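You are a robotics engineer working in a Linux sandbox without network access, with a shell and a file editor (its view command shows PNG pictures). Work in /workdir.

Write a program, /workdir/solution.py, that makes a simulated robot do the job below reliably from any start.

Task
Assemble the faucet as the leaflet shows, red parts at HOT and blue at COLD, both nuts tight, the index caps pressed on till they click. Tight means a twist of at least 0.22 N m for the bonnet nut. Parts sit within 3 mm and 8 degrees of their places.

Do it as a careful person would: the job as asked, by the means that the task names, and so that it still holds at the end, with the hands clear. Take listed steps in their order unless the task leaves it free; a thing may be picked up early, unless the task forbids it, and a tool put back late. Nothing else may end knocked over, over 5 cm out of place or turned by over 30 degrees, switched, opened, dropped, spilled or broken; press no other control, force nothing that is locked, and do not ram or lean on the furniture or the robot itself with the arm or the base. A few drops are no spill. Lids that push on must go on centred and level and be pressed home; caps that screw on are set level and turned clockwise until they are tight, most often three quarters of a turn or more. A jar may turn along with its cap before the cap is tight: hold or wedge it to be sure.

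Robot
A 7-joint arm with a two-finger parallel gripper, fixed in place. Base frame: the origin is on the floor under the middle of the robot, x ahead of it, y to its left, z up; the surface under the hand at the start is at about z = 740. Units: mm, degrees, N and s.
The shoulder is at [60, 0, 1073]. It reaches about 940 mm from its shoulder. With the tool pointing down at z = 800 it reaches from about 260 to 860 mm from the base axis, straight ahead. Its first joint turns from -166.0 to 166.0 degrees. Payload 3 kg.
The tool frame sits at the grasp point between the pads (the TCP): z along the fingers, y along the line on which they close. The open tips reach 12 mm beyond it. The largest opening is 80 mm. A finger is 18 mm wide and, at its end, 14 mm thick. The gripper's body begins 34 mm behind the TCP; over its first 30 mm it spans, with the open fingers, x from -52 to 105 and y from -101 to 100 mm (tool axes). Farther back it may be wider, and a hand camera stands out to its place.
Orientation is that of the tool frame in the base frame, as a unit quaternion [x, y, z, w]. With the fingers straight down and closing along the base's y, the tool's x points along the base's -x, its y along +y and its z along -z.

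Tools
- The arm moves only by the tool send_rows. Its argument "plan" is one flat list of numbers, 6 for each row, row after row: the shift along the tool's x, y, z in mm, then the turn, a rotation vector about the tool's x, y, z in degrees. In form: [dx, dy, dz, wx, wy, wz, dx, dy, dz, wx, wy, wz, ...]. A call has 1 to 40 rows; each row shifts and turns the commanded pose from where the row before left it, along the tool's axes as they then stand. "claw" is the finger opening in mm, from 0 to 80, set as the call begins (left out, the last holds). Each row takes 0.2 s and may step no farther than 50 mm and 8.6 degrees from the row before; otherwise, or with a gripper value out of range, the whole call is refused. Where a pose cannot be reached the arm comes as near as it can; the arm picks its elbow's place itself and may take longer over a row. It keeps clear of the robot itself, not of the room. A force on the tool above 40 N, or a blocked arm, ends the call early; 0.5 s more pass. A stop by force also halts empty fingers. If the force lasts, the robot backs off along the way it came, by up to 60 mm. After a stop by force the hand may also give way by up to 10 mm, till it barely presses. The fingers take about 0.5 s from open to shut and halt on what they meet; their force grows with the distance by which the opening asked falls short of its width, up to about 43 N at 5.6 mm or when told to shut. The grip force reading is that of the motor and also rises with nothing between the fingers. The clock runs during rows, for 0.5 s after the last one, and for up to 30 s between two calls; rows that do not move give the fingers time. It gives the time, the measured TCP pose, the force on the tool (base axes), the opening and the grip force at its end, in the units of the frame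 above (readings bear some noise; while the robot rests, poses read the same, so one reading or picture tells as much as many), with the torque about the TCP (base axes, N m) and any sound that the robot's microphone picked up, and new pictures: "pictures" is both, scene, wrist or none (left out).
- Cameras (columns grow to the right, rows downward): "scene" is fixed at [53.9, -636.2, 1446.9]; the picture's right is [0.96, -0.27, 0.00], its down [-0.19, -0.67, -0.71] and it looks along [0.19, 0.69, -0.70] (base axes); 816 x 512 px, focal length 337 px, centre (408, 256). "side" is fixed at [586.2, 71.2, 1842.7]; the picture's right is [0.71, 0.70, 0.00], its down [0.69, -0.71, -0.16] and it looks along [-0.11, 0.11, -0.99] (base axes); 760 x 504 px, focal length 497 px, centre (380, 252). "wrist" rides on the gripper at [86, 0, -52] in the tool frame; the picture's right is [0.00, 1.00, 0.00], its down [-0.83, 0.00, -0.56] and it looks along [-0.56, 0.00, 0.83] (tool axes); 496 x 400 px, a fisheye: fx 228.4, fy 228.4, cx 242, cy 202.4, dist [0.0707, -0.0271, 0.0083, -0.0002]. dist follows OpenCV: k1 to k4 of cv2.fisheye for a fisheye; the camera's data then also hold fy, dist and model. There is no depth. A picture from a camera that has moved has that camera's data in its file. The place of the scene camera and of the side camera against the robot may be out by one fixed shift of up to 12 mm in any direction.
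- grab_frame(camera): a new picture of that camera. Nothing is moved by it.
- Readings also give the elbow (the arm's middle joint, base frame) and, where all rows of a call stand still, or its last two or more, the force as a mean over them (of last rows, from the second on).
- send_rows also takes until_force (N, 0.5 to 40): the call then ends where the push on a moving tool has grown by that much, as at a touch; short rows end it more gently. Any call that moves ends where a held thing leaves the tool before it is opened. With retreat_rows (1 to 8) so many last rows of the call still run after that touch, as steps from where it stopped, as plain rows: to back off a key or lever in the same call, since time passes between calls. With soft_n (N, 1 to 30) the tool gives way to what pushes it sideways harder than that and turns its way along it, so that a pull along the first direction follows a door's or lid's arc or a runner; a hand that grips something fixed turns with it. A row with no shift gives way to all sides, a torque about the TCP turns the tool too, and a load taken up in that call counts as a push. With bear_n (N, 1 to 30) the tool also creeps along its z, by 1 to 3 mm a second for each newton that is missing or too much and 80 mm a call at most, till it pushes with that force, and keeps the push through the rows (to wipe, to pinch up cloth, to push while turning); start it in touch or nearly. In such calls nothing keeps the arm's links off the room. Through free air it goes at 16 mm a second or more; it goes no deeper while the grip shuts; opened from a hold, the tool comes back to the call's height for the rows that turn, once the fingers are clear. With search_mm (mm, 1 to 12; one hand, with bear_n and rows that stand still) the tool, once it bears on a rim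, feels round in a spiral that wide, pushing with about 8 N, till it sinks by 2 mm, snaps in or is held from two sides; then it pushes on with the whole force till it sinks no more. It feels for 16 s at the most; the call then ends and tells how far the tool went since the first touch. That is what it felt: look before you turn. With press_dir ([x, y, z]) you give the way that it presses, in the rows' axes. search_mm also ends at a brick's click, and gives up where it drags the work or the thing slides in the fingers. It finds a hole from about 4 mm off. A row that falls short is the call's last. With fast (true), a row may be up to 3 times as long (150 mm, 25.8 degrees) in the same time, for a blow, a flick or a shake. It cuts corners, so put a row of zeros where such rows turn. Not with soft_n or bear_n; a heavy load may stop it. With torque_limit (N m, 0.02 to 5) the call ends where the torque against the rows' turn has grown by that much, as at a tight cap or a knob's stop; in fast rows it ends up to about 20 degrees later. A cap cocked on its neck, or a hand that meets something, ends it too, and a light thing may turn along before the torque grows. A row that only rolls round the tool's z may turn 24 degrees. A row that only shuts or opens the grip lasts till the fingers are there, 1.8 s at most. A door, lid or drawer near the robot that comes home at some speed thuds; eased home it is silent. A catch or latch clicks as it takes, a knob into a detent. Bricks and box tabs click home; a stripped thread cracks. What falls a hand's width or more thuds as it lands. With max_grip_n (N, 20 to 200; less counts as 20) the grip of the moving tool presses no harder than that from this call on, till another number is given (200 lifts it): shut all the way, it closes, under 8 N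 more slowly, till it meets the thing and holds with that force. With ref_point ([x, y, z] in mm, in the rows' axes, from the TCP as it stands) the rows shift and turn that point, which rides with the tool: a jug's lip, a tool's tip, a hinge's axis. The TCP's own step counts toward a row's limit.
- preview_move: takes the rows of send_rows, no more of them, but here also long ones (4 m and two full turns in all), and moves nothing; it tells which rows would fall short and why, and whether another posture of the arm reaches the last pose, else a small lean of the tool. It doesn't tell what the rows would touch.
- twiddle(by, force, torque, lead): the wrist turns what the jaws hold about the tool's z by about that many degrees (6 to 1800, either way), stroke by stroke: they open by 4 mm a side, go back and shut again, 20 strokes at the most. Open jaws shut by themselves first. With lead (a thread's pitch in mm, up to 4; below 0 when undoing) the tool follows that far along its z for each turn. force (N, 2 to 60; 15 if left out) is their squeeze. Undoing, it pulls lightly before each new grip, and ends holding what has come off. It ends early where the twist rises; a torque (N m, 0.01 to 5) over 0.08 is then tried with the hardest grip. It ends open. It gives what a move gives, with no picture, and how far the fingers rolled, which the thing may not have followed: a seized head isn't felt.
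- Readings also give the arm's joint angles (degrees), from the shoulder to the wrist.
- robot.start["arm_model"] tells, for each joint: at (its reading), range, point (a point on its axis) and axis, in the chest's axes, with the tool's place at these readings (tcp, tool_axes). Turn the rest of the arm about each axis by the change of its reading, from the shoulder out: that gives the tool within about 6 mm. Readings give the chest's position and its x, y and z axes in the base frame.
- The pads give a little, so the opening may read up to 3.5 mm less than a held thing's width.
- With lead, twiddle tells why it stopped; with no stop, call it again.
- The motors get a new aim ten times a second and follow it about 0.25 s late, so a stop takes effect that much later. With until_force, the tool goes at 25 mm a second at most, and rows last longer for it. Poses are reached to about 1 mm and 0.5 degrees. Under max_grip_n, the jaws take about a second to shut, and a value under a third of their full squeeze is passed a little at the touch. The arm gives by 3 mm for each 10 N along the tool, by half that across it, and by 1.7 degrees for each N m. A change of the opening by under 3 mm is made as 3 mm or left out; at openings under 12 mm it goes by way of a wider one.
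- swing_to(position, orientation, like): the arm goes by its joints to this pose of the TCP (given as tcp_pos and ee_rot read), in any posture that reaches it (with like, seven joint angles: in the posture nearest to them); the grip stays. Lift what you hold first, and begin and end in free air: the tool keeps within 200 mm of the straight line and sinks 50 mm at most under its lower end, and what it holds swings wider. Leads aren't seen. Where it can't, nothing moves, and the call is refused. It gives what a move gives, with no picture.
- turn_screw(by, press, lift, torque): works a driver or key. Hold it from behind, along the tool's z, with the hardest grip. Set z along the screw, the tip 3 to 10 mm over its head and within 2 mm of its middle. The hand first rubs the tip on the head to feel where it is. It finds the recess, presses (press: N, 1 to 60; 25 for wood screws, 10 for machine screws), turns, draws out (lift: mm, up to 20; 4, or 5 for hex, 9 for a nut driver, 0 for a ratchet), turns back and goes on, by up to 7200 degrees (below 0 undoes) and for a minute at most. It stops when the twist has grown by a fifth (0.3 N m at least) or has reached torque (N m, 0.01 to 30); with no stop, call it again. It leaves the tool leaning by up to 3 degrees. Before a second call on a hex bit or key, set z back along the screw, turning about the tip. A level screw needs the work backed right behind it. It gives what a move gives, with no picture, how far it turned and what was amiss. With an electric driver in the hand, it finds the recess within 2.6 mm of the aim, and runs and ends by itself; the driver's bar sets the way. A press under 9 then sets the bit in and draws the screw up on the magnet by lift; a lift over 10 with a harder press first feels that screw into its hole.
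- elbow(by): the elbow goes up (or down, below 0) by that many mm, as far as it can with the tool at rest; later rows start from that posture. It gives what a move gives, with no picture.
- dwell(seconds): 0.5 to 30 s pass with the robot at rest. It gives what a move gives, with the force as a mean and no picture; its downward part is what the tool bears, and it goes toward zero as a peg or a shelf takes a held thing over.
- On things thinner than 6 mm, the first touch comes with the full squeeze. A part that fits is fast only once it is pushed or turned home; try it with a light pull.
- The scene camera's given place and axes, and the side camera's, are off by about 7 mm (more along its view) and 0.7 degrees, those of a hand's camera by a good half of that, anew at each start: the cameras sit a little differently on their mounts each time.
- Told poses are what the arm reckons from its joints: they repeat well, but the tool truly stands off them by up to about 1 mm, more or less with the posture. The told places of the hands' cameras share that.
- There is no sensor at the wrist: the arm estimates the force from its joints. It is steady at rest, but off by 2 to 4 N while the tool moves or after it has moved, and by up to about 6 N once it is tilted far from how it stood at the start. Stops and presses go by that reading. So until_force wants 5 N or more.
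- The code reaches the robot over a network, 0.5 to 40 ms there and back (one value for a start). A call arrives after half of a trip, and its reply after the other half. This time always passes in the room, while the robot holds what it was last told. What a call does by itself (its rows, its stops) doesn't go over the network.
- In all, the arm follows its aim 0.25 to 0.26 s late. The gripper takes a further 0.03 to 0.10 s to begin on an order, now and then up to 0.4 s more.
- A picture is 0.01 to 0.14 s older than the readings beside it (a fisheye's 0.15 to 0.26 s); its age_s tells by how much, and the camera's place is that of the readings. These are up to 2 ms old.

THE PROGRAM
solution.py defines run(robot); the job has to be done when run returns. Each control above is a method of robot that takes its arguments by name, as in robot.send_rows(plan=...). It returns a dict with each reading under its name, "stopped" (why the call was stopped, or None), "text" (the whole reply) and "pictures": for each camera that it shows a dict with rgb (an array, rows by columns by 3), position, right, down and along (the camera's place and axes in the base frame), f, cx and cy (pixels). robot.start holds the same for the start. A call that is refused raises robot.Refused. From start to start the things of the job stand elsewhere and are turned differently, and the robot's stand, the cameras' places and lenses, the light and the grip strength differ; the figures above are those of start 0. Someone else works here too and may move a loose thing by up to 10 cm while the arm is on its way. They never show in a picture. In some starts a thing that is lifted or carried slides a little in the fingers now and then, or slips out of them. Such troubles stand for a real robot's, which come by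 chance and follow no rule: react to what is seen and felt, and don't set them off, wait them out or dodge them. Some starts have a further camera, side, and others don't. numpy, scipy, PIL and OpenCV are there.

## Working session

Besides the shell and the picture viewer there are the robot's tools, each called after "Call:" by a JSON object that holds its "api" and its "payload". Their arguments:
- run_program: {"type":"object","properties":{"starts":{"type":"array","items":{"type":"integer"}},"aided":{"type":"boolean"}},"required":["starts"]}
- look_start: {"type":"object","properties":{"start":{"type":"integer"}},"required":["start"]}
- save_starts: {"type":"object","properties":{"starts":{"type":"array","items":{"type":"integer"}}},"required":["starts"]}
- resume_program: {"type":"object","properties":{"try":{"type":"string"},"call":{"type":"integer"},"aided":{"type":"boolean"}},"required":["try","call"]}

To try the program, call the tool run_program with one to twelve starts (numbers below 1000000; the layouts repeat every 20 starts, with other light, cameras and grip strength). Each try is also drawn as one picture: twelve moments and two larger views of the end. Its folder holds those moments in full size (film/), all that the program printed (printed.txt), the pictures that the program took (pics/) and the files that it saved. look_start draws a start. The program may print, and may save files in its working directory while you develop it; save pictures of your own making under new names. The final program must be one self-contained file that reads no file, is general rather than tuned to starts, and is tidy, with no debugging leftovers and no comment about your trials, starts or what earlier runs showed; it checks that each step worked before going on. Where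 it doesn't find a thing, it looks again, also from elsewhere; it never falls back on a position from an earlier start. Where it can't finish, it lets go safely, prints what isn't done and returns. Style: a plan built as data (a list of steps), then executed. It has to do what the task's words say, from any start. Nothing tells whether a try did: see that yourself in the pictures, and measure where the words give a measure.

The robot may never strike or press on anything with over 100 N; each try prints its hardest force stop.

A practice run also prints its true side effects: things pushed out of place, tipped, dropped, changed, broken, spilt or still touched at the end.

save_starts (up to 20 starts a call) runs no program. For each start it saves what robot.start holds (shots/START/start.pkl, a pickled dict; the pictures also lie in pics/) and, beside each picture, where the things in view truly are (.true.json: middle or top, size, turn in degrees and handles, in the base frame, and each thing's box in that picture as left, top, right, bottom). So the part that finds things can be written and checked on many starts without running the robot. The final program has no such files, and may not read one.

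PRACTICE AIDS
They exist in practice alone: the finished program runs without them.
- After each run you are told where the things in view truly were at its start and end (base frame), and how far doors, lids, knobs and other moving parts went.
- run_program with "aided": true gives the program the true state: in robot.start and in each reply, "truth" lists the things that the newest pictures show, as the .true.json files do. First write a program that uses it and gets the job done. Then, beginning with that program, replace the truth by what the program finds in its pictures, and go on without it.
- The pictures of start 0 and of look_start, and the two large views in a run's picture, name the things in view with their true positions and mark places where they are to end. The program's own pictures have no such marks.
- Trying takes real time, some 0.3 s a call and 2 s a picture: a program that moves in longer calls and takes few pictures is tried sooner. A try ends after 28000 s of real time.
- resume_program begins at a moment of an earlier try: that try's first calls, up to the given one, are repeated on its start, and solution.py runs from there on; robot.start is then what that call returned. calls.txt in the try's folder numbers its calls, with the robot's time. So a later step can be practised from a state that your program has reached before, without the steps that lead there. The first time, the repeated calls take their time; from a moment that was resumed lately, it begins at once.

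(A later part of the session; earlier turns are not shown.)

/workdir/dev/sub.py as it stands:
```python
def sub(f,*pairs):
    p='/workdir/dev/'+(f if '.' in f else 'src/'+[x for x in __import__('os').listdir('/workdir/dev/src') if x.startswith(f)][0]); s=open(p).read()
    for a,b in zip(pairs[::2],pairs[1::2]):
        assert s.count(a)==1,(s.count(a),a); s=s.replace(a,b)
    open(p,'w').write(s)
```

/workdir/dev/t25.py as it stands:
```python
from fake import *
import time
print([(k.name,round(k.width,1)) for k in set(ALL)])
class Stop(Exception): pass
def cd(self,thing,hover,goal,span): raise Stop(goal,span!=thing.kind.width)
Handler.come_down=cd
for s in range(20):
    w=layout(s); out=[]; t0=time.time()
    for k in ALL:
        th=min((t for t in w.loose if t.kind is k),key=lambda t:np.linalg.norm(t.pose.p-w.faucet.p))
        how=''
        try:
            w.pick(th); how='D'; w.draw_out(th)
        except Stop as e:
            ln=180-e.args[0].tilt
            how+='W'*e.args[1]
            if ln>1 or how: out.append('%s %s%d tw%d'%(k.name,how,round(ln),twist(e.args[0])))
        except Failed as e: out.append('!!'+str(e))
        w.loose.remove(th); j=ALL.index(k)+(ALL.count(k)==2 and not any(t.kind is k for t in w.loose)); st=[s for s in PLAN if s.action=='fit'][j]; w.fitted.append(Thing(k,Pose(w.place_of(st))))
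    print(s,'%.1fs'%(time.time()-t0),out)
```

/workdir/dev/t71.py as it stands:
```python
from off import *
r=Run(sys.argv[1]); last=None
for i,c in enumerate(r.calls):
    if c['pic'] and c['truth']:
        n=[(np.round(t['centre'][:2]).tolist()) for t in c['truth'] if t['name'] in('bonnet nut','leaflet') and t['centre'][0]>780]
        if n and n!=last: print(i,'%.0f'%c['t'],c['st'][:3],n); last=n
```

```bash
cd /workdir; sed -n 1,26p runs/055_start323/log.txt | cut -c1-200; cd dev; python t71.py 055_start323; sed -n 60,68p ../runs/053_start323/calls.txt; ls ../runs/053_start323/pics | head -80 | tr '\n' ' '
```

```text
0 112.8 __init__<__init__<init2 [768.6 351.1 877.8] tw 104 ln 0 o 47.7/0 F [-0.6  0.6  1.4] Tz -0.13 q3 5  
1 113.9 open [768.6 351.1 877.8] tw 104 ln 0 o 57.8/0 F [-0.7  0.6  1.4] Tz -0.12 q3 5  
2 117.9 move<travel<look_from<survey [ 611.1  394.5 1026.2] tw -36 ln 0 o 57.8/0 F [ 0.6 -1.1  0.3] Tz -0.08 q3 -18  
3 118.6 look<look_from<survey [ 611.5  394.1 1025.8] tw -36 ln 0 o 57.8/0 F [ 0.4 -0.7  0.3] Tz -0.06 q3 -18  
4 121.3 move<travel<look_from<survey [ 610.1   94.7 1024.7] tw -10 ln 0 o 57.8/0 F [-0.2  1.1  1.3] Tz 0.01 q3 -26  
5 122.8 look<look_from<survey [ 609.8   93.5 1024.6] tw -10 ln 0 o 57.8/0 F [0.  1.8 1. ] Tz -0.09 q3 -27  
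6 124.7 move<travel<look_from<survey [ 610.3 -206.5 1024.3] tw 21 ln 0 o 57.8/0 F [-1.   1.6 -0.4] Tz 0.05 q3 -42  
7 125.4 look<look_from<survey [ 610.4 -206.1 1024.5] tw 21 ln 0 o 57.8/0 F [-1.   1.6 -0.5] Tz -0.04 q3 -42  
8 133.2 move<travel<look_from<look_at<measure<find<fetch<fit [813.6 252.5 877.9] tw 151 ln 0 o 57.8/0 F [-1.5 -0.7  0. ] Tz -0.12 q3 -1  
9 133.9 look<look_from<look_at<measure<find<fetch<fit [813.8 252.3 877.8] tw 151 ln 0 o 57.8/0 F [-1.6 -0.5  0.1] Tz -0.12 q3 -1  
10 138.5 move<travel<look_from<come_down<draw_out<fetch<fit [817.3 278.8 804.7] tw 136 ln 48 o 47.7/0 F [-1.2  4.5  2.4] Tz -0.08 q3 -41  
11 139.2 look<look_from<come_down<draw_out<fetch<fit [817.3 279.  804.8] tw 136 ln 48 o 47.7/0 F [-1.2  4.5  2.4] Tz -0.09 q3 -41  
12 142.0 move<lower<come_down<draw_out<fetch<fit [817.8 279.7 762.3] tw 136 ln 48 o 47.7/0 F [-2.2  3.6  3.7] Tz -0.08 q3 -40  
13 146.5 move<draw_out<fetch<fit [890.7 247.1 763.5] tw 139 ln 48 o 47.7/0 F [-4.8  6.   3.7] Tz -0.31 q3 -34  
14 147.8 shut<take<draw_out<fetch<fit [891.2 246.3 763.5] tw 139 ln 48 o 34.7/23 F [-3.8  5.7  3.9] Tz -0.18 q3 -34  
15 151.5 move<draw_out<fetch<fit [819.7 278.5 763.3] tw 136 ln 48 o 34.7/23 F [-2.5  2.8  3.1] Tz -0.08 q3 -40 held bonnet nut off [1.  0.5 0.7] tilt 0/-0 
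16 152.4 move<lower<draw_out<fetch<fit [819.3 278.8 763.3] tw 136 ln 48 o 34.7/23 F [-2.2  2.3  6.9] Tz -0.17 q3 -40 held bonnet nut off [0.4 0.1 0.1] tilt 0/-0 
17 153.7 open<draw_out<fetch<fit [819.2 278.6 761.4] tw 136 ln 48 o 46.7/0 F [-2.6  2.6  3.8] Tz -0.04 q3 -40  
18 155.2 move<draw_out<fetch<fit [818.6 278.3 805.3] tw 136 ln 48 o 46.7/0 F [-0.6  2.2  2.3] Tz -0.07 q3 -40  
19 157.8 move<travel<look_from<look_at<measure<find<fetch<fit [771.7 341.1 878.1] tw 104 ln 0 o 46.7/0 F [1.2 0.8 0.6] Tz -0.07 q3 -11  
20 158.5 look<look_from<look_at<measure<find<fetch<fit [772.1 340.6 878.2] tw 105 ln 0 o 46.7/0 F [1.2 1.1 0.6] Tz -0.05 q3 -11  
21 161.4 move<travel<look_from<come_down<pick<fetch<fit [831.3 272.  792.4] tw 151 ln 15 o 46.7/0 F [0.  1.1 1.5] Tz -0.07 q3 -7  
22 162.1 look<look_from<come_down<pick<fetch<fit [831.1 272.1 792.4] tw 151 ln 15 o 46.7/0 F [-0.1  1.1  1.7] Tz -0.07 q3 -7  
23 164.3 move<lower<come_down<pick<fetch<fit [831.8 272.1 763.9] tw 151 ln 15 o 46.7/0 F [-0.2  0.5  2. ] Tz -0.14 q3 -9  
24 165.6 shut<take<pick<fetch<fit [831.8 272.3 763.4] tw 151 ln 15 o 36.2/23 F [-0.5  0.6  2.1] Tz -0.01 q3 -9  
25 166.7 move<lift<pick<fetch<fit [831.4 271.5 807.8] tw 151 ln 15 o 36.2/23 F [0.1 2.1 1.1] Tz 0.02 q3 -9 held bonnet nut off [ 0.5 -0.6 -0.5] tilt 0/-0 
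0 113 ['__init__', '__init__', 'init2'] [[904.0, 241.0], [902.0, -8.0]]
3 119 ['look', 'look_from', 'survey'] [[904.0, 241.0]]
5 123 ['look', 'look_from', 'survey'] [[904.0, 241.0], [902.0, -8.0]]
20 158 ['look', 'look_from', 'look_at'] [[832.0, 273.0], [906.0, -11.0]]
26 167 ['look', 'pick', 'fetch'] [[832.0, 272.0], [906.0, -11.0]]
40 191 ['look', 'look_from', 'insert'] [[906.0, -11.0]]
60 103.2 s send_rows
61 105.9 s send_rows
62 106.6 s send_rows
63 109.2 s send_rows
64 109.9 s send_rows
65 112.1 s send_rows
66 112.8 s send_rows
67 117.1 s send_rows
68 117.8 s send_rows
000_scene.json 000_scene.png 000_side.json 000_side.png 000_wrist.json 000_wrist.png 003_wrist.json 003_wrist.png 006_wrist.json 006_wrist.png 008_wrist.json 008_wrist.png 011_wrist.json 011_wrist.png 013_wrist.json 013_wrist.png 016_wrist.json 016_wrist.png 018_wrist.json 018_wrist.png 021_wrist.json 021_wrist.png 023_wrist.json 023_wrist.png 026_wrist.json 026_wrist.png 028_wrist.json 028_wrist.png 033_wrist.json 033_wrist.png 036_wrist.json 036_wrist.png 042_wrist.json 042_wrist.png 044_wrist.json 044_wrist.png 047_wrist.json 047_wrist.png 052_wrist.json 052_wrist.png 054_wrist.json 054_wrist.png 061_wrist.json 061_wrist.png 063_wrist.json 063_wrist.png 066_wrist.json 066_wrist.png 078_wrist.json 078_wrist.png 080_wrist.json 080_wrist.png 083_wrist.json 083_wrist.png 085_wrist.json 085_wrist.png 088_wrist.json 088_wrist.png 090_wrist.json 090_wrist.png 093_wrist.json 093_wrist.png 095_wrist.json 095_wrist.png 097_wrist.json 097_wrist.png 100_wrist.json 100_wrist.png 102_wrist.json 102_wrist.png 104_wrist.json 104_wrist.png 107_wrist.json 107_wrist.png 109_wrist.json 109_wrist.png 111_wrist.json 111_wrist.png 114_wrist.json 114_wrist.png 
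```

```bash
cd /workdir/dev; python - <<'E'
from sub import sub
sub('h', """        reaches = ((0, 4), (span / 7, 4), (span / 3.6, 4), (span / 3.6, -8), (span / 3.6, -16))
""", """        # How far short of the middle to grip, and the least gap to keep; below 0 the hand may brush something.
        reaches = ((0, 4), (span / 7, 4), (span / 3.6, 4), (span / 3.6, -8), (span / 3.6, -16))
""")
E
python build.py; diff final_candidate2.py ../solution.py; cat src/a_head.py src/b_view.py; sed -n 80,200p src/d_faucet.py
```

```text
1488 lines
1226c1226,1227
<         reaches = ((0, 4), (span / 7, 4), (span / 3.6, 4), (span / 3.6, -8))
---
>         # How far short of the middle to grip, and the least gap to keep; below 0 the hand may brush something.
>         reaches = ((0, 4), (span / 7, 4), (span / 3.6, 4), (span / 3.6, -8), (span / 3.6, -16))
"""Assemble a two-handle faucet from the loose parts on the table, as its leaflet shows.

The wrist camera finds the faucet, calibrates its own mount on the granite slab and maps
the table. PLAN then lists the parts in the leaflet's order. Each one is measured from
close by, gripped, watched in the hand, fitted by feel and checked in its place.
Units: mm, degrees, N and N m, in the robot's base frame.
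"""
from dataclasses import dataclass, field
from functools import lru_cache
from itertools import chain, combinations, product

import cv2
import numpy as np
from scipy.ndimage import gaussian_filter
from scipy.optimize import least_squares
from scipy.spatial import cKDTree
from scipy.spatial.transform import Rotation

TABLE = 740.0
SHOULDER = np.array([60.0, 0.0, 1073.0])
UP = np.array([0.0, 0.0, 1.0])

# The faucet's own frame has x towards the leaflet, and y along the two valve necks.
SLAB_TOP, SLAB_HALF = TABLE + 25, (60.0, 120.0)
DECK_TOP, DECK_HALF = TABLE + 47, (28.0, 83.0)
NECK_TOP, NECK_Y = TABLE + 59.5, 51.0
STEM_TOP = DECK_TOP + 64
LABEL_X, LABEL_Y = -46.0, 70.5
ROD_HOLE_X = 19.3
FRONT_LIMIT = -215.0  # parts are kept behind this x, well clear of the table's edge


class Failed(Exception):
    """A step could not be done."""


class Missing(Failed):
    """Nor can it be at another try, for a part is nowhere to be found."""


def turn(axis, degrees):
    return Rotation.from_euler(axis, degrees, degrees=True).as_matrix()


def wrap(degrees):
    return (degrees + 180.0) % 360.0 - 180.0


def bearing(vector):
    return float(np.degrees(np.arctan2(vector[1], vector[0])))


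def heading(yaw):
    return turn("z", yaw)[:, 0]


def at_height(point, z):
    return np.array([point[0], point[1], z], float)


def distance(a, b):
    """How far apart the points are, seen from above."""
    return np.linalg.norm((a - b)[..., :2], axis=-1)


def unit(vector):
    return vector / (np.linalg.norm(vector, axis=-1, keepdims=True) + 1e-9)


def ramp(value, low, high):
    """0 at `low`, 1 at `high`, and level beyond them."""
    return np.clip((value - low) / (high - low), 0.0, 1.0)


def best_of(rated):
    """The item with the highest rating among (rating, item) pairs, or None."""
    return max(rated, key=lambda pair: pair[0], default=(0, None))[1]


def first(items):
    """The first item that isn't None, or None."""
    return next(filter(None, items), None)


def circle(radius, z=0.0, count=24):
    angle = (np.arange(count) + 0.5) * 2 * np.pi / count
    return np.stack([radius * np.cos(angle), radius * np.sin(angle), np.full(count, float(z))], 1)


@dataclass
class Pose:
    p: np.ndarray
    R: np.ndarray = field(default_factory=lambda: np.eye(3))

    def __matmul__(self, other):
        return Pose(self.p + self.R @ other.p, self.R @ other.R)

    def inverse(self):
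        return Pose(-self.R.T @ self.p, self.R.T)

    def out(self, points):
        """Points of this frame, in the frame around it."""
        return np.asarray(points, float) @ self.R.T + self.p

    def into(self, points):
        return (np.asarray(points, float) - self.p) @ self.R

    def moved(self, motion):
        """After a shift and a turn (a rotation vector), both in its own axes."""
        return self @ Pose(motion[:3], Rotation.from_rotvec(motion[3:], degrees=True).as_matrix())

    def motion_to(self, other):
        step = self.inverse() @ other
        return np.r_[step.p, Rotation.from_matrix(step.R).as_rotvec(degrees=True)]

    def shifted(self, shift):
        return Pose(self.p + shift, self.R)

    def at_z(self, z):
        return Pose(at_height(self.p, z), self.R)

    @property
    def tilt(self):
        return float(np.degrees(np.arccos(np.clip(self.R[2, 2], -1, 1))))


def hand_axes(yaw, lean=0.0):
    """Fingers down, the camera looking along `yaw`; a lean swings the camera's side up."""
    return turn("z", yaw) @ turn("y", lean) @ np.diag([-1.0, 1.0, -1.0])


def hand_yaw(axes):
    return bearing([axes[1, 1], -axes[0, 1]])


# ---------------------------------------------------------------- pictures

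CAMERA_AT = np.array([86.0, 0.0, -52.0])
CAMERA_AXES = Rotation.from_matrix([[0, -0.827, -0.562], [1, 0, 0], [0, -0.562, 0.827]]).as_matrix()


class View:
    """A wrist picture with the pose from which it was taken."""

    def __init__(self, picture, opening, mount, wood=None):
        self.focal = np.array([picture["f"], picture.get("fy", picture["f"])])
        self.centre = np.array([picture["cx"], picture["cy"]])
        self.dist = np.array(picture["dist"], float)
        axes = np.array([picture["right"], picture["down"], picture["along"]]).T
        self.told = Pose(np.array(picture["position"], float), Rotation.from_matrix(axes).as_matrix())
        self.tool = self.told @ Pose(CAMERA_AT, CAMERA_AXES).inverse()
        self.set_mount(mount)
        self.rgb = np.asarray(picture["rgb"])[..., :3].astype(np.float32)
        log = np.log(cv2.GaussianBlur(self.rgb, (0, 0), 0.9) + 8)
        tint = log[..., [0, 2]] - log[..., [1]]
        self.clear = self.clear_of_hand(opening)
        if wood is None:
            warm = (tint[..., 0] - tint[..., 1] > 0.4) & (self.clear > 0)
            wood = np.median(tint[warm], 0) if warm.sum() > 2000 else np.array([0.3, -0.37])
        self.wood = wood
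        self.colour = np.dstack([tint - wood, log.mean(2)]).astype(np.float32)
        self.shades = shades_of(self.colour, self.clear)
        down, right = np.gradient(self.colour, axis=(0, 1))
        self.edges = np.dstack([(a * b).sum(2) for a, b in ((right, right), (right, down), (down, down))])

    def set_mount(self, mount):
        """Correct the told camera pose by a shift and a turn in the camera's axes."""
        self.camera = self.told.moved(mount)

    def stretch(self, angle):
        return 1 + angle ** 2 * np.polyval(self.dist[::-1], angle ** 2)

    def project(self, points):
        q = self.camera.into(points)
        radius = np.hypot(q[..., 0], q[..., 1]) + 1e-9
        angle = np.minimum(np.arctan2(radius, q[..., 2]), 1.7)
        return self.centre + self.focal * q[..., :2] * (angle * self.stretch(angle) / radius)[..., None]

    def ray(self, pixels):
        d = (np.asarray(pixels, float) - self.centre) / self.focal
        radius = np.hypot(d[..., 0], d[..., 1]) + 1e-9
        angle = radius
        for _ in range(8):
            angle = radius / self.stretch(angle)
        return np.concatenate([d * (np.sin(angle) / radius)[..., None], np.cos(angle)[..., None]], -1) @ self.camera.R.T

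    def on_plane(self, pixels, z):
        ray = self.ray(pixels)
        return self.camera.p + ray * ((z - self.camera.p[2]) / np.minimum(ray[..., 2], -1e-3))[..., None]

    def clear_of_hand(self, opening):
        """1 where the picture shows the room, 0 at the hand and outside the lens's circle."""
        mask = np.zeros(self.rgb.shape[:2], np.uint8)
        cv2.circle(mask, tuple(int(c) for c in self.centre), int(1.13 * self.focal[0]), 1, -1)
        edge = self.project(self.tool.out([[30, y, -32] for y in range(-100, 101, 10)]))
        body = np.vstack([edge, [[2000, edge[-1, 1]], [2000, 2000], [-2000, 2000], [-2000, edge[0, 1]]]])
        cv2.fillPoly(mask, [body.astype(np.int32)], 0)
        for side in (-1, 1):
            corners = [[x, side * (opening / 2 + y), z] for x in (-10, 10) for y, z in
                       ((0, 12), (14, 12), (0, -36), (27, -22), (27, -36))]
            self.blot(mask, self.tool.out(corners))
        return mask.astype(np.float32)

    def blot(self, mask, points):
        """Clear the mask where the body that these points span shows."""
        cv2.fillConvexPoly(mask, cv2.convexHull(self.project(points).astype(np.int32)), 0)

    def keep_new(self, before, known):
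        """Blank the known things, and all that an earlier view from the same pose showed already."""
        then = before.project(self.on_plane(np.indices(self.clear.shape)[::-1].transpose(1, 2, 0), SLAB_TOP))
        self.clear *= self.sample(before.clear, then) > 0.99
        change = self.colour - self.sample(before.colour, then)
        new = ramp(np.linalg.norm(change - np.median(change[self.clear > 0], 0), axis=2), 0.1, 0.25)
        for thing in known:
            for rings in zip(thing.kind.profile, thing.kind.profile[1:]):
                self.blot(new, thing.pose.out(np.vstack([circle(radius + 2, z) for radius, z in rings])))
        self.shades = {material: shade * new for material, shade in self.shades.items()}
        self.edges *= cv2.GaussianBlur(cv2.dilate(new, None), (0, 0), 1)[..., None] ** 4

    @staticmethod
    def sample(image, pixels):
        """The image at an array of pixels of any shape."""
        flat = np.asarray(pixels, np.float32).reshape(-1, 2)
        grid = np.resize(flat, (len(flat) // 1024 + 1, 1024, 2))
        values = cv2.remap(image, grid, None, cv2.INTER_LINEAR)
        return values.reshape(-1, *image.shape[2:])[:len(flat)].reshape(pixels.shape[:-1] + image.shape[2:])

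    def shows(self, points):
        return self.sample(self.clear, self.project(points)) > 0.5


def shades_of(colour, clear):
    """How much each pixel looks like each material, from 0 to 1."""
    red, blue, light = np.moveaxis(colour, 2, 0)
    wood = ramp(np.hypot(red, blue), 0.28, 0.14)
    weight = wood * clear + 1e-4
    wood_light = cv2.GaussianBlur(light * weight, (0, 0), 30) / cv2.GaussianBlur(weight, (0, 0), 30)
    return {"red": ramp(red, 0.15, 0.4) * ramp(blue, -0.15, 0.05),
            "blue": ramp(blue - red, 0.9, 1.3),
            "brass": ramp(-blue - 0.5 * red, 0.18, 0.4),
            "grey": ramp(blue - red, 0.22, 0.4) * ramp(blue - red, 1.0, 0.8),
            "dark": ramp(wood_light - light, 0.15, 0.45),
            "wood": wood}


def blend(views, points, material):
    """How much each point looks like the material, over the views that show it."""
    total, count = 0.0, 1e-3
    for view in views:
        pixels = view.project(points)
        clear = view.sample(view.clear, pixels)
        total, count = total + clear * view.sample(view.shades[material], pixels), count + clear
    return total / count


def plane_grid(frame, half, step):
    """Points on a frame's xy plane; rows run along its x, columns along its y."""
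    x, y = np.meshgrid(*(np.arange(-h, h + step / 2, step) for h in half), indexing="ij")
    return frame.out(np.stack([x, y, np.zeros_like(x)], -1))


def peaks(score, spacing, least):
    """The local maxima of a score map, best first."""
    score = score.astype(np.float32)
    top = (score >= cv2.dilate(score, np.ones((spacing, spacing), np.uint8))) & (score > least)
    found = []
    for cell in sorted(map(tuple, np.argwhere(top)), key=lambda c: -score[c]):
        if all(max(abs(cell[0] - c[0]), abs(cell[1] - c[1])) > spacing // 2 for c in found):
            found.append(cell)
    return found


def summit(score):
    """Where a score map is highest, to a fraction of a cell; None if that is on its border."""
    i, j = np.unravel_index(np.argmax(score), score.shape)
    if not (0 < i < score.shape[0] - 1 and 0 < j < score.shape[1] - 1):
        return None
    lines = score[i - 1:i + 2, j], score[i, j - 1:j + 2]
    return np.array([i, j]) + [(a - c) / (2 * (a - 2 * b + c) - 1e-9) for a, b, c in lines]
        guess = Pose(at_height(frame.out([0, side * NECK_Y, 0]), DECK_TOP))
        pose, score = align(views[side], NECK, guess, sideways(18))
        if score < 0.12:
            raise Failed("a valve neck does not show")
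        necks[side] = pose.p
    if abs(np.linalg.norm(necks[1] - necks[-1]) - 2 * NECK_Y) > 3:
        raise Failed("the valve necks are not as far apart as they should be")
    return Pose(at_height((necks[1] + necks[-1]) / 2, SLAB_TOP), turn("z", bearing(necks[1] - necks[-1]) - 90))


def spot_leaflet(views, frame):
    """The middle of the leaflet's front edge, with x towards its back, or None."""
    paper = np.zeros((13, 93), bool)
    paper[6:, 4:-4] = True
    kernel = np.where(paper, 1 / paper.sum(), -1 / (~paper).sum())
    best, best_score = None, 0.3
    for yaw in range(-30, 31, 2):
        axes = frame.R @ turn("z", yaw)
        grid = plane_grid(Pose(at_height(frame.out([200, 0, 0]), TABLE), axes), (160, 450), 5)
        grey = blend(views, grid, "grey") * (off_slab(frame, grid) > 6)
        score = cv2.filter2D(grey, -1, kernel, borderType=cv2.BORDER_REPLICATE)
        if score.max() > best_score:
            first_row = grid[np.unravel_index(np.argmax(score), score.shape)]
            best, best_score = Pose(first_row - 3 * axes[:, 0], axes), score.max()
    return best
```

```bash
cd /workdir/dev; cp ../solution.py final_candidate3.py; rm -rf src_v7; cp -r src src_v7; python t25.py > t25_now.txt 2>&1; diff t25_after.txt t25_now.txt && echo "grasp plans unchanged"; awk 'length>120' ../solution.py | wc -l; python -m pyflakes ../solution.py 2>&1 | head; ls ../runs | sed 's/.*start//' | sort -n | uniq | tail -8 | tr '\n' ' '
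```

```text
1,21c1,21
< [('bonnet nut', 36.2), ('blue cartridge', 8.0), ('knob', 50.4), ('lift rod', 13.8), ('collar', 45.9), ('blue cap', 18.8), ('red cartridge', 8.0), ('red cap', 18.8)]
< 0 3.8s ['bonnet nut 25 tw38']
< 1 3.9s ['knob 15 tw63']
< 2 3.3s ['bonnet nut 15 tw47', 'blue cap 15 tw152']
< 3 4.1s ['bonnet nut D48 tw134', 'bonnet nut 15 tw46', 'knob 15 tw184']
< 4 3.5s ['blue cartridge 45 tw159']
< 5 3.6s []
< 6 3.7s ['blue cartridge 15 tw64', 'bonnet nut 15 tw121', 'bonnet nut 15 tw55']
< 7 3.6s ['red cartridge 15 tw126']
< 8 4.6s []
< 9 4.2s []
< 10 4.1s ['bonnet nut 15 tw62']
< 11 3.9s ['collar 15 tw64']
< 12 4.6s ['collar W15 tw104']
< 13 4.4s ['collar W15 tw66', 'knob 15 tw74']
< 14 4.2s []
< 15 3.8s []
< 16 5.4s ['knob D48 tw130']
< 17 3.4s ['red cartridge 15 tw52', 'bonnet nut 15 tw141']
< 18 3.9s ['blue cartridge 35 tw18', 'collar 15 tw26']
< 19 4.0s []
---
> [('collar', 45.9), ('lift rod', 13.8), ('red cartridge', 8.0), ('red cap', 18.8), ('knob', 50.4), ('blue cartridge', 8.0), ('bonnet nut', 36.2), ('blue cap', 18.8)]
> 0 3.1s ['bonnet nut 25 tw38']
> 1 3.2s ['knob 15 tw63']
> 2 2.7s ['bonnet nut 15 tw47', 'blue cap 15 tw152']
> 3 3.4s ['bonnet nut D48 tw134', 'bonnet nut 15 tw46', 'knob 15 tw184']
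> 4 2.9s ['blue cartridge 45 tw159']
> 5 3.1s []
> 6 3.0s ['blue cartridge 15 tw64', 'bonnet nut 15 tw121', 'bonnet nut 15 tw55']
> 7 2.7s ['red cartridge 15 tw126']
> 8 3.6s []
> 9 3.4s []
> 10 3.2s ['bonnet nut 15 tw62']
> 11 3.2s ['collar 15 tw64']
> 12 3.7s ['collar W15 tw104']
> 13 3.4s ['collar W15 tw66', 'knob 15 tw74']
> 14 3.1s []
> 15 3.0s []
> 16 4.2s ['knob D48 tw130']
> 17 2.6s ['red cartridge 15 tw52', 'bonnet nut 15 tw141']
> 18 3.1s ['blue cartridge 35 tw18', 'collar 15 tw26']
> 19 3.2s []
0
python3.13: No module named pyflakes
300 301 303 307 312 313 323 327 
```

Call:
{"api": "run_program", "payload": {"starts": [340,341,342,343,344,345,346,347,348,349]}}

```text
start 340: the program ran to its end; ended at 519 s after 321 calls; force stops 0; side effects: none; picture: runs/056_start340/film.png
truly, at the start (base frame, mm): red valve cartridge middle [692.0, 267.0, 772.0], turned -142.0 degrees; chrome collar middle [480.0, 618.0, 753.0], turned -80.0 degrees; acrylic knob middle [661.0, -74.0, 757.0], turned -87.0 degrees; blue valve cartridge middle [466.0, 173.0, 772.0], turned -56.0 degrees; chrome collar middle [460.0, 417.0, 753.0], turned 21.0 degrees; acrylic knob middle [579.0, -104.0, 757.0], turned 176.0 degrees; lift rod middle [490.0, -150.0, 790.0], turned -113.0 degrees; bonnet nut middle [690.0, 556.0, 750.0], turned -34.0 degrees; red index cap middle [516.0, 32.0, 747.0], turned 158.0 degrees; bonnet nut middle [592.0, 425.0, 750.0], turned -142.0 degrees; blue index cap middle [463.0, 51.0, 747.0], turned 157.0 degrees
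truly, at the end (base frame, mm): red valve cartridge middle [590.0, 241.0, 819.0], turned -162.0 degrees; chrome collar middle [590.0, 140.0, 800.0], turned -120.0 degrees; acrylic knob middle [590.0, 241.0, 832.0], turned -56.0 degrees; blue valve cartridge middle [590.0, 139.0, 819.0], turned -16.0 degrees; chrome collar middle [589.0, 241.0, 800.0], turned 0.0 degrees; acrylic knob middle [590.0, 139.0, 832.0], turned -154.0 degrees; lift rod middle [611.0, 189.0, 810.0], turned -82.0 degrees; bonnet nut middle [590.0, 139.0, 805.0], turned -62.0 degrees; red index cap middle [590.0, 241.0, 853.0], turned 178.0 degrees; bonnet nut middle [590.0, 241.0, 805.0], turned -170.0 degrees; blue index cap middle [590.0, 138.0, 853.0], turned 166.0 degrees; leaflet middle [857.0, 108.0, 873.0], turned -86.0 degrees

start 341: the program ran to its end; ended at 548 s after 329 calls; force stops 0; side effects: none; picture: runs/056_start341/film.png
truly, at the start (base frame, mm): red valve cartridge middle [662.0, 214.0, 772.0], turned 154.0 degrees; chrome collar middle [675.0, 131.0, 753.0], turned -161.0 degrees; acrylic knob middle [586.0, -391.0, 757.0], turned -171.0 degrees; blue valve cartridge middle [657.0, 254.0, 772.0], turned 70.0 degrees; chrome collar middle [463.0, 288.0, 753.0], turned 22.0 degrees; acrylic knob middle [649.0, -554.0, 757.0], turned -87.0 degrees; lift rod middle [487.0, -437.0, 790.0], turned -117.0 degrees; bonnet nut middle [567.0, 201.0, 750.0], turned -161.0 degrees; red index cap middle [463.0, -243.0, 747.0], turned -110.0 degrees; bonnet nut middle [406.0, 55.0, 750.0], turned 32.0 degrees; blue index cap middle [383.0, -375.0, 747.0], turned 45.0 degrees; leaflet middle [771.0, -189.0, 873.0], turned -103.0 degrees
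truly, at the end (base frame, mm): red valve cartridge middle [590.0, -59.0, 819.0], turned 123.0 degrees; chrome collar middle [590.0, -58.0, 800.0], turned 180.0 degrees; acrylic knob middle [590.0, -59.0, 832.0], turned -151.0 degrees; blue valve cartridge middle [589.0, -161.0, 819.0], turned 30.0 degrees; chrome collar middle [590.0, -161.0, 800.0], turned -27.0 degrees; acrylic knob middle [590.0, -161.0, 832.0], turned -68.0 degrees; lift rod middle [609.0, -108.0, 810.0], turned -34.0 degrees; bonnet nut middle [590.0, -161.0, 805.0], turned 140.0 degrees; red index cap middle [590.0, -59.0, 852.0], turned -69.0 degrees; bonnet nut middle [590.0, -59.0, 805.0], turned 2.0 degrees; blue index cap middle [589.0, -161.0, 853.0], turned 73.0 degrees; leaflet middle [771.0, -189.0, 873.0], turned -103.0 degrees

start 342: the program ran to its end; ended at 770 s after 446 calls; force stops 0; side effects: none; picture: runs/056_start342/film.png
truly, at the start (base frame, mm): red valve cartridge middle [162.0, 696.0, 772.0], turned 138.0 degrees; chrome collar middle [254.0, 515.0, 753.0], turned -17.0 degrees; acrylic knob middle [478.0, 547.0, 757.0], turned -10.0 degrees; blue valve cartridge middle [1.0, 624.0, 772.0], turned 133.0 degrees; chrome collar middle [266.0, 339.0, 753.0], turned 169.0 degrees; acrylic knob middle [550.0, 429.0, 757.0], turned 85.0 degrees; lift rod middle [520.0, 127.0, 790.0], turned -29.0 degrees; bonnet nut middle [300.0, 787.0, 750.0], turned -69.0 degrees; red index cap middle [493.0, 329.0, 747.0], turned 57.0 degrees; bonnet nut middle [413.0, 638.0, 750.0], turned 112.0 degrees; blue index cap middle [307.0, 392.0, 747.0], turned -85.0 degrees; leaflet middle [617.0, 661.0, 873.0], turned -41.0 degrees
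truly, at the end (base frame, mm): red valve cartridge middle [353.0, 552.0, 819.0], turned 85.0 degrees; chrome collar middle [353.0, 552.0, 800.0], turned 93.0 degrees; acrylic knob middle [354.0, 552.0, 832.0], turned -100.0 degrees; blue valve cartridge middle [425.0, 481.0, 819.0], turned 93.0 degrees; chrome collar middle [425.0, 480.0, 800.0], turned 170.0 degrees; acrylic knob middle [425.0, 480.0, 832.0], turned 95.0 degrees; lift rod middle [403.0, 529.0, 810.0], turned 32.0 degrees; bonnet nut middle [425.0, 480.0, 805.0], turned -131.0 degrees; red index cap middle [353.0, 552.0, 852.0], turned 78.0 degrees; bonnet nut middle [353.0, 552.0, 805.0], turned -165.0 degrees; blue index cap middle [425.0, 480.0, 853.0], turned -155.0 degrees; leaflet middle [617.0, 661.0, 873.0], turned -41.0 degrees
fit the red cartridge at HOT: the red cartridge slipped out of the fingers
fit the bonnet nut at COLD: the bonnet nut slipped out of the fingers
fit the bonnet nut at COLD: the bonnet nut slipped out of the fingers

start 343: the program ran to its end; ended at 578 s after 358 calls; force stops 0; side effects: none; picture: runs/056_start343/film.png
truly, at the start (base frame, mm): red valve cartridge middle [720.0, 337.0, 772.0], turned 168.0 degrees; chrome collar middle [532.0, 441.0, 753.0], turned -144.0 degrees; acrylic knob middle [567.0, 46.0, 757.0], turned 9.0 degrees; blue valve cartridge middle [587.0, 318.0, 772.0], turned 22.0 degrees; chrome collar middle [660.0, 247.0, 753.0], turned 159.0 degrees; acrylic knob middle [550.0, -264.0, 757.0], turned -22.0 degrees; lift rod middle [626.0, -132.0, 790.0], turned -81.0 degrees; bonnet nut middle [746.0, 452.0, 750.0], turned 30.0 degrees; red index cap middle [557.0, -176.0, 747.0], turned -73.0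 degrees; bonnet nut middle [901.0, 252.0, 750.0], turned -91.0 degrees; blue index cap middle [744.0, -143.0, 747.0], turned 80.0 degrees; rod block middle [624.0, -131.0, 755.0], turned -81.0 degrees
truly, at the end (base frame, mm): red valve cartridge middle [690.0, 141.0, 819.0], turned 148.0 degrees; chrome collar middle [690.0, 40.0, 800.0], turned 175.0 degrees; acrylic knob middle [690.0, 142.0, 832.0], turned 80.0 degrees; blue valve cartridge middle [690.0, 39.0, 819.0], turned -8.0 degrees; chrome collar middle [690.0, 141.0, 800.0], turned 148.0 degrees; acrylic knob middle [690.0, 40.0, 832.0], turned 18.0 degrees; lift rod middle [709.0, 90.0, 811.0], turned -60.0 degrees; bonnet nut middle [690.0, 39.0, 805.0], turned -9.0 degrees; red index cap middle [690.0, 141.0, 853.0], turned -48.0 degrees; bonnet nut middle [690.0, 141.0, 805.0], turned 175.0 degrees; blue index cap middle [690.0, 40.0, 853.0], turned 110.0 degrees; rod block middle [624.0, -131.0, 755.0], turned -81.0 degrees; leaflet middle [904.0, -9.0, 873.0], turned -93.0 degrees

start 344: the program ran to its end; ended at 590 s after 358 calls; force stops 0; side effects: none; picture: runs/056_start344/film.png
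truly, at the start (base frame, mm): red valve cartridge middle [640.0, 279.0, 772.0], turned 28.0 degrees; chrome collar middle [681.0, 209.0, 753.0], turned -132.0 degrees; acrylic knob middle [591.0, 21.0, 757.0], turned 59.0 degrees; blue valve cartridge middle [894.0, 308.0, 772.0], turned 81.0 degrees; chrome collar middle [571.0, 138.0, 753.0], turned 115.0 degrees; acrylic knob middle [674.0, -179.0, 757.0], turned -24.0 degrees; lift rod middle [739.0, -352.0, 790.0], turned -115.0 degrees; bonnet nut middle [678.0, 356.0, 750.0], turned -40.0 degrees; red index cap middle [590.0, -146.0, 747.0], turned -50.0 degrees; bonnet nut middle [769.0, 289.0, 750.0], turned 9.0 degrees; blue index cap middle [625.0, -58.0, 747.0], turned 98.0 degrees
truly, at the end (base frame, mm): red valve cartridge middle [740.0, 92.0, 819.0], turned 8.0 degrees; chrome collar middle [741.0, -11.0, 800.0], turned -149.0 degrees; acrylic knob middle [741.0, 91.0, 832.0], turned -12.0 degrees; blue valve cartridge middle [740.0, -10.0, 819.0], turned -22.0 degrees; chrome collar middle [740.0, 91.0, 800.0], turned 105.0 degrees; acrylic knob middle [741.0, -10.0, 832.0], turned -14.0 degrees; lift rod middle [758.0, 42.0, 810.0], turned -55.0 degrees; bonnet nut middle [740.0, -11.0, 805.0], turned -93.0 degrees; red index cap middle [741.0, 91.0, 853.0], turned -30.0 degrees; bonnet nut middle [740.0, 91.0, 805.0], turned -20.0 degrees; blue index cap middle [740.0, -10.0, 852.0], turned 106.0 degrees
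fit the bonnet nut at COLD: the bonnet nut slipped out of the fingers
fit the collar at HOT: the collar is no longer where it was

start 345: the program ran to its end; ended at 667 s after 384 calls; force stops 0; side effects: none; picture: runs/056_start345/film.png
truly, at the start (base frame, mm): red valve cartridge middle [119.0, 687.0, 772.0], turned 78.0 degrees; chrome collar middle [-75.0, 642.0, 753.0], turned 14.0 degrees; acrylic knob middle [477.0, 312.0, 757.0], turned 55.0 degrees; blue valve cartridge middle [243.0, 421.0, 772.0], turned -146.0 degrees; chrome collar middle [347.0, 341.0, 753.0], turned -2.0 degrees; acrylic knob middle [627.0, 367.0, 757.0], turned 178.0 degrees; lift rod middle [531.0, 120.0, 790.0], turned -28.0 degrees; bonnet nut middle [99.0, 593.0, 750.0], turned 120.0 degrees; red index cap middle [521.0, 243.0, 747.0], turned -53.0 degrees; bonnet nut middle [234.0, 665.0, 750.0], turned 106.0 degrees; blue index cap middle [325.0, 240.0, 747.0], turned -117.0 degrees; rod block middle [529.0, 119.0, 755.0], turned -28.0 degrees
truly, at the end (base frame, mm): red valve cartridge middle [318.0, 517.0, 819.0], turned 59.0 degrees; chrome collar middle [390.0, 445.0, 800.0], turned -34.0 degrees; acrylic knob middle [390.0, 445.0, 832.0], turned 127.0 degrees; blue valve cartridge middle [390.0, 445.0, 819.0], turned -166.0 degrees; chrome collar middle [317.0, 516.0, 800.0], turned 39.0 degrees; acrylic knob middle [318.0, 517.0, 832.0], turned -142.0 degrees; lift rod middle [366.0, 494.0, 810.0], turned 31.0 degrees; bonnet nut middle [390.0, 445.0, 805.0], turned 73.0 degrees; red index cap middle [317.0, 517.0, 853.0], turned -21.0 degrees; bonnet nut middle [317.0, 517.0, 805.0], turned 79.0 degrees; blue index cap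 middle [390.0, 445.0, 852.0], turned -106.0 degrees; leaflet middle [467.0, 698.0, 873.0], turned -47.0 degrees
fit the knob at HOT: the knob slipped out of the fingers
fit the knob at HOT: the knob slipped out of the fingers

start 346: the program ran to its end; ended at 593 s after 354 calls; force stops 0; side effects: none; picture: runs/056_start346/film.png
truly, at the start (base frame, mm): red valve cartridge middle [207.0, 546.0, 772.0], turned 147.0 degrees; chrome collar middle [176.0, 667.0, 753.0], turned -122.0 degrees; acrylic knob middle [488.0, 244.0, 757.0], turned -23.0 degrees; blue valve cartridge middle [-23.0, 810.0, 772.0], turned -157.0 degrees; chrome collar middle [301.0, 414.0, 753.0], turned 74.0 degrees; acrylic knob middle [238.0, 491.0, 757.0], turned -171.0 degrees; lift rod middle [510.0, 339.0, 790.0], turned -75.0 degrees; bonnet nut middle [139.0, 812.0, 750.0], turned -153.0 degrees; red index cap middle [446.0, 286.0, 747.0], turned -53.0 degrees; bonnet nut middle [218.0, 800.0, 750.0], turned 128.0 degrees; blue index cap middle [443.0, 413.0, 747.0], turned -129.0 degrees; rod block middle [508.0, 339.0, 755.0], turned -75.0 degrees
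truly, at the end (base frame, mm): red valve cartridge middle [318.0, 659.0, 819.0], turned 137.0 degrees; chrome collar middle [318.0, 659.0, 800.0], turned -131.0 degrees; acrylic knob middle [390.0, 587.0, 832.0], turned 17.0 degrees; blue valve cartridge middle [390.0, 587.0, 819.0], turned 173.0 degrees; chrome collar middle [390.0, 586.0, 800.0], turned 74.0 degrees; acrylic knob middle [318.0, 659.0, 832.0], turned 139.0 degrees; lift rod middle [368.0, 636.0, 811.0], turned -55.0 degrees; bonnet nut middle [390.0, 586.0, 805.0], turned -132.0 degrees; red index cap middle [318.0, 659.0, 852.0], turned -3.0 degrees; bonnet nut middle [317.0, 658.0, 805.0], turned 58.0 degrees; blue index cap middle [390.0, 587.0, 852.0], turned -109.0 degrees; rod block middle [509.0, 339.0, 755.0], turned -75.0 degrees; leaflet middle [493.0, 766.0, 873.0], turned -47.0 degrees

start 347: the program ran to its end; ended at 595 s after 361 calls; force stops 0; side effects: none; picture: runs/056_start347/film.png
truly, at the start (base frame, mm): red valve cartridge middle [542.0, 660.0, 772.0], turned -96.0 degrees; chrome collar middle [297.0, 434.0, 753.0], turned -173.0 degrees; acrylic knob middle [512.0, 175.0, 757.0], turned -11.0 degrees; blue valve cartridge middle [403.0, 333.0, 772.0], turned -17.0 degrees; chrome collar middle [427.0, 413.0, 753.0], turned 166.0 degrees; acrylic knob middle [664.0, 204.0, 757.0], turned -163.0 degrees; lift rod middle [714.0, -28.0, 790.0], turned -28.0 degrees; bonnet nut middle [420.0, 506.0, 750.0], turned -147.0 degrees; red index cap middle [695.0, 96.0, 747.0], turned 97.0 degrees; bonnet nut middle [520.0, 576.0, 750.0], turned -143.0 degrees; blue index cap middle [604.0, 104.0, 747.0], turned -4.0 degrees; rod block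 middle [713.0, -29.0, 755.0], turned -28.0 degrees
truly, at the end (base frame, mm): red valve cartridge middle [530.0, 375.0, 819.0], turned -155.0 degrees; chrome collar middle [602.0, 304.0, 800.0], turned 157.0 degrees; acrylic knob middle [602.0, 303.0, 832.0], turned -21.0 degrees; blue valve cartridge middle [602.0, 303.0, 819.0], turned -29.0 degrees; chrome collar middle [531.0, 376.0, 800.0], turned 157.0 degrees; acrylic knob middle [530.0, 376.0, 832.0], turned -145.0 degrees; lift rod middle [578.0, 354.0, 811.0], turned 49.0 degrees; bonnet nut middle [530.0, 375.0, 805.0], turned -175.0 degrees; red index cap middle [530.0, 375.0, 853.0], turned 127.0 degrees; bonnet nut middle [602.0, 303.0, 805.0], turned -63.0 degrees; blue index cap middle [602.0, 303.0, 852.0], turned 16.0 degrees; leaflet middle [775.0, 411.0, 873.0], turned -39.0 degrees
fit the knob at HOT: the knob slipped out of the fingers
fit the lift rod at centre: the lift rod slid in the fingers and was put back

start 348: the program ran to its end; ended at 505 s after 313 calls; force stops 0; side effects: none; picture: runs/056_start348/film.png
truly, at the start (base frame, mm): red valve cartridge middle [52.0, 628.0, 772.0], turned 115.0 degrees; chrome collar middle [116.0, 465.0, 753.0], turned -132.0 degrees; acrylic knob middle [520.0, 401.0, 757.0], turned 52.0 degrees; blue valve cartridge middle [236.0, 656.0, 772.0], turned 151.0 degrees; chrome collar middle [196.0, 428.0, 753.0], turned 132.0 degrees; acrylic knob middle [561.0, 185.0, 757.0], turned -136.0 degrees; lift rod middle [469.0, 268.0, 790.0], turned -13.0 degrees; bonnet nut middle [155.0, 636.0, 750.0], turned 4.0 degrees; red index cap middle [425.0, 139.0, 747.0], turned 18.0 degrees; bonnet nut middle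 [171.0, 555.0, 750.0], turned 28.0 degrees; blue index cap middle [348.0, 296.0, 747.0], turned 1.0 degrees; leaflet middle [516.0, 694.0, 873.0], turned -41.0 degrees; rod block middle [468.0, 267.0, 755.0], turned -13.0 degrees
truly, at the end (base frame, mm): red valve cartridge middle [318.0, 517.0, 819.0], turned 85.0 degrees; chrome collar middle [390.0, 445.0, 800.0], turned -162.0 degrees; acrylic knob middle [318.0, 517.0, 832.0], turned 71.0 degrees; blue valve cartridge middle [389.0, 445.0, 819.0], turned 131.0 degrees; chrome collar middle [318.0, 517.0, 800.0], turned 121.0 degrees; acrylic knob middle [390.0, 445.0, 832.0], turned -105.0 degrees; lift rod middle [368.0, 494.0, 810.0], turned 8.0 degrees; bonnet nut middle [390.0, 445.0, 805.0], turned -45.0 degrees; red index cap middle [318.0, 517.0, 852.0], turned 58.0 degrees; bonnet nut middle [317.0, 517.0, 805.0], turned -13.0 degrees; blue index cap middle [390.0, 445.0, 853.0], turned 12.0 degrees; leaflet middle [516.0, 694.0, 873.0], turned -41.0 degrees; rod block middle [469.0, 268.0, 755.0], turned -13.0 degrees

start 349: the program ran to its end; ended at 526 s after 320 calls; force stops 0; side effects: none; picture: runs/056_start349/film.png
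truly, at the start (base frame, mm): red valve cartridge middle [321.0, 637.0, 772.0], turned -74.0 degrees; chrome collar middle [116.0, 572.0, 753.0], turned 128.0 degrees; acrylic knob middle [323.0, 286.0, 757.0], turned 24.0 degrees; blue valve cartridge middle [250.0, 659.0, 772.0], turned -99.0 degrees; chrome collar middle [146.0, 434.0, 753.0], turned -170.0 degrees; acrylic knob middle [494.0, 415.0, 757.0], turned -80.0 degrees; lift rod middle [627.0, 238.0, 790.0], turned -58.0 degrees; bonnet nut middle [203.0, 752.0, 750.0], turned -23.0 degrees; red index cap middle [507.0, 142.0, 747.0], turned -49.0 degrees; bonnet nut middle [196.0, 629.0, 750.0], turned 127.0 degrees; blue index cap middle [474.0, 324.0, 747.0], turned -7.0 degrees; rod block middle [625.0, 238.0, 755.0], turned -58.0 degrees
truly, at the end (base frame, mm): red valve cartridge middle [317.0, 517.0, 819.0], turned -74.0 degrees; chrome collar middle [390.0, 446.0, 800.0], turned 98.0 degrees; acrylic knob middle [389.0, 445.0, 832.0], turned 24.0 degrees; blue valve cartridge middle [389.0, 445.0, 819.0], turned -120.0 degrees; chrome collar middle [318.0, 517.0, 800.0], turned 180.0 degrees; acrylic knob middle [318.0, 517.0, 832.0], turned -100.0 degrees; lift rod middle [366.0, 496.0, 810.0], turned -8.0 degrees; bonnet nut middle [390.0, 445.0, 805.0], turned -70.0 degrees; red index cap middle [317.0, 517.0, 853.0], turned -18.0 degrees; bonnet nut middle [317.0, 517.0, 805.0], turned 94.0 degrees; blue index cap middle [389.0, 445.0, 853.0], turned 31.0 degrees; leaflet middle [530.0, 682.0, 873.0], turned -39.0 degrees
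```

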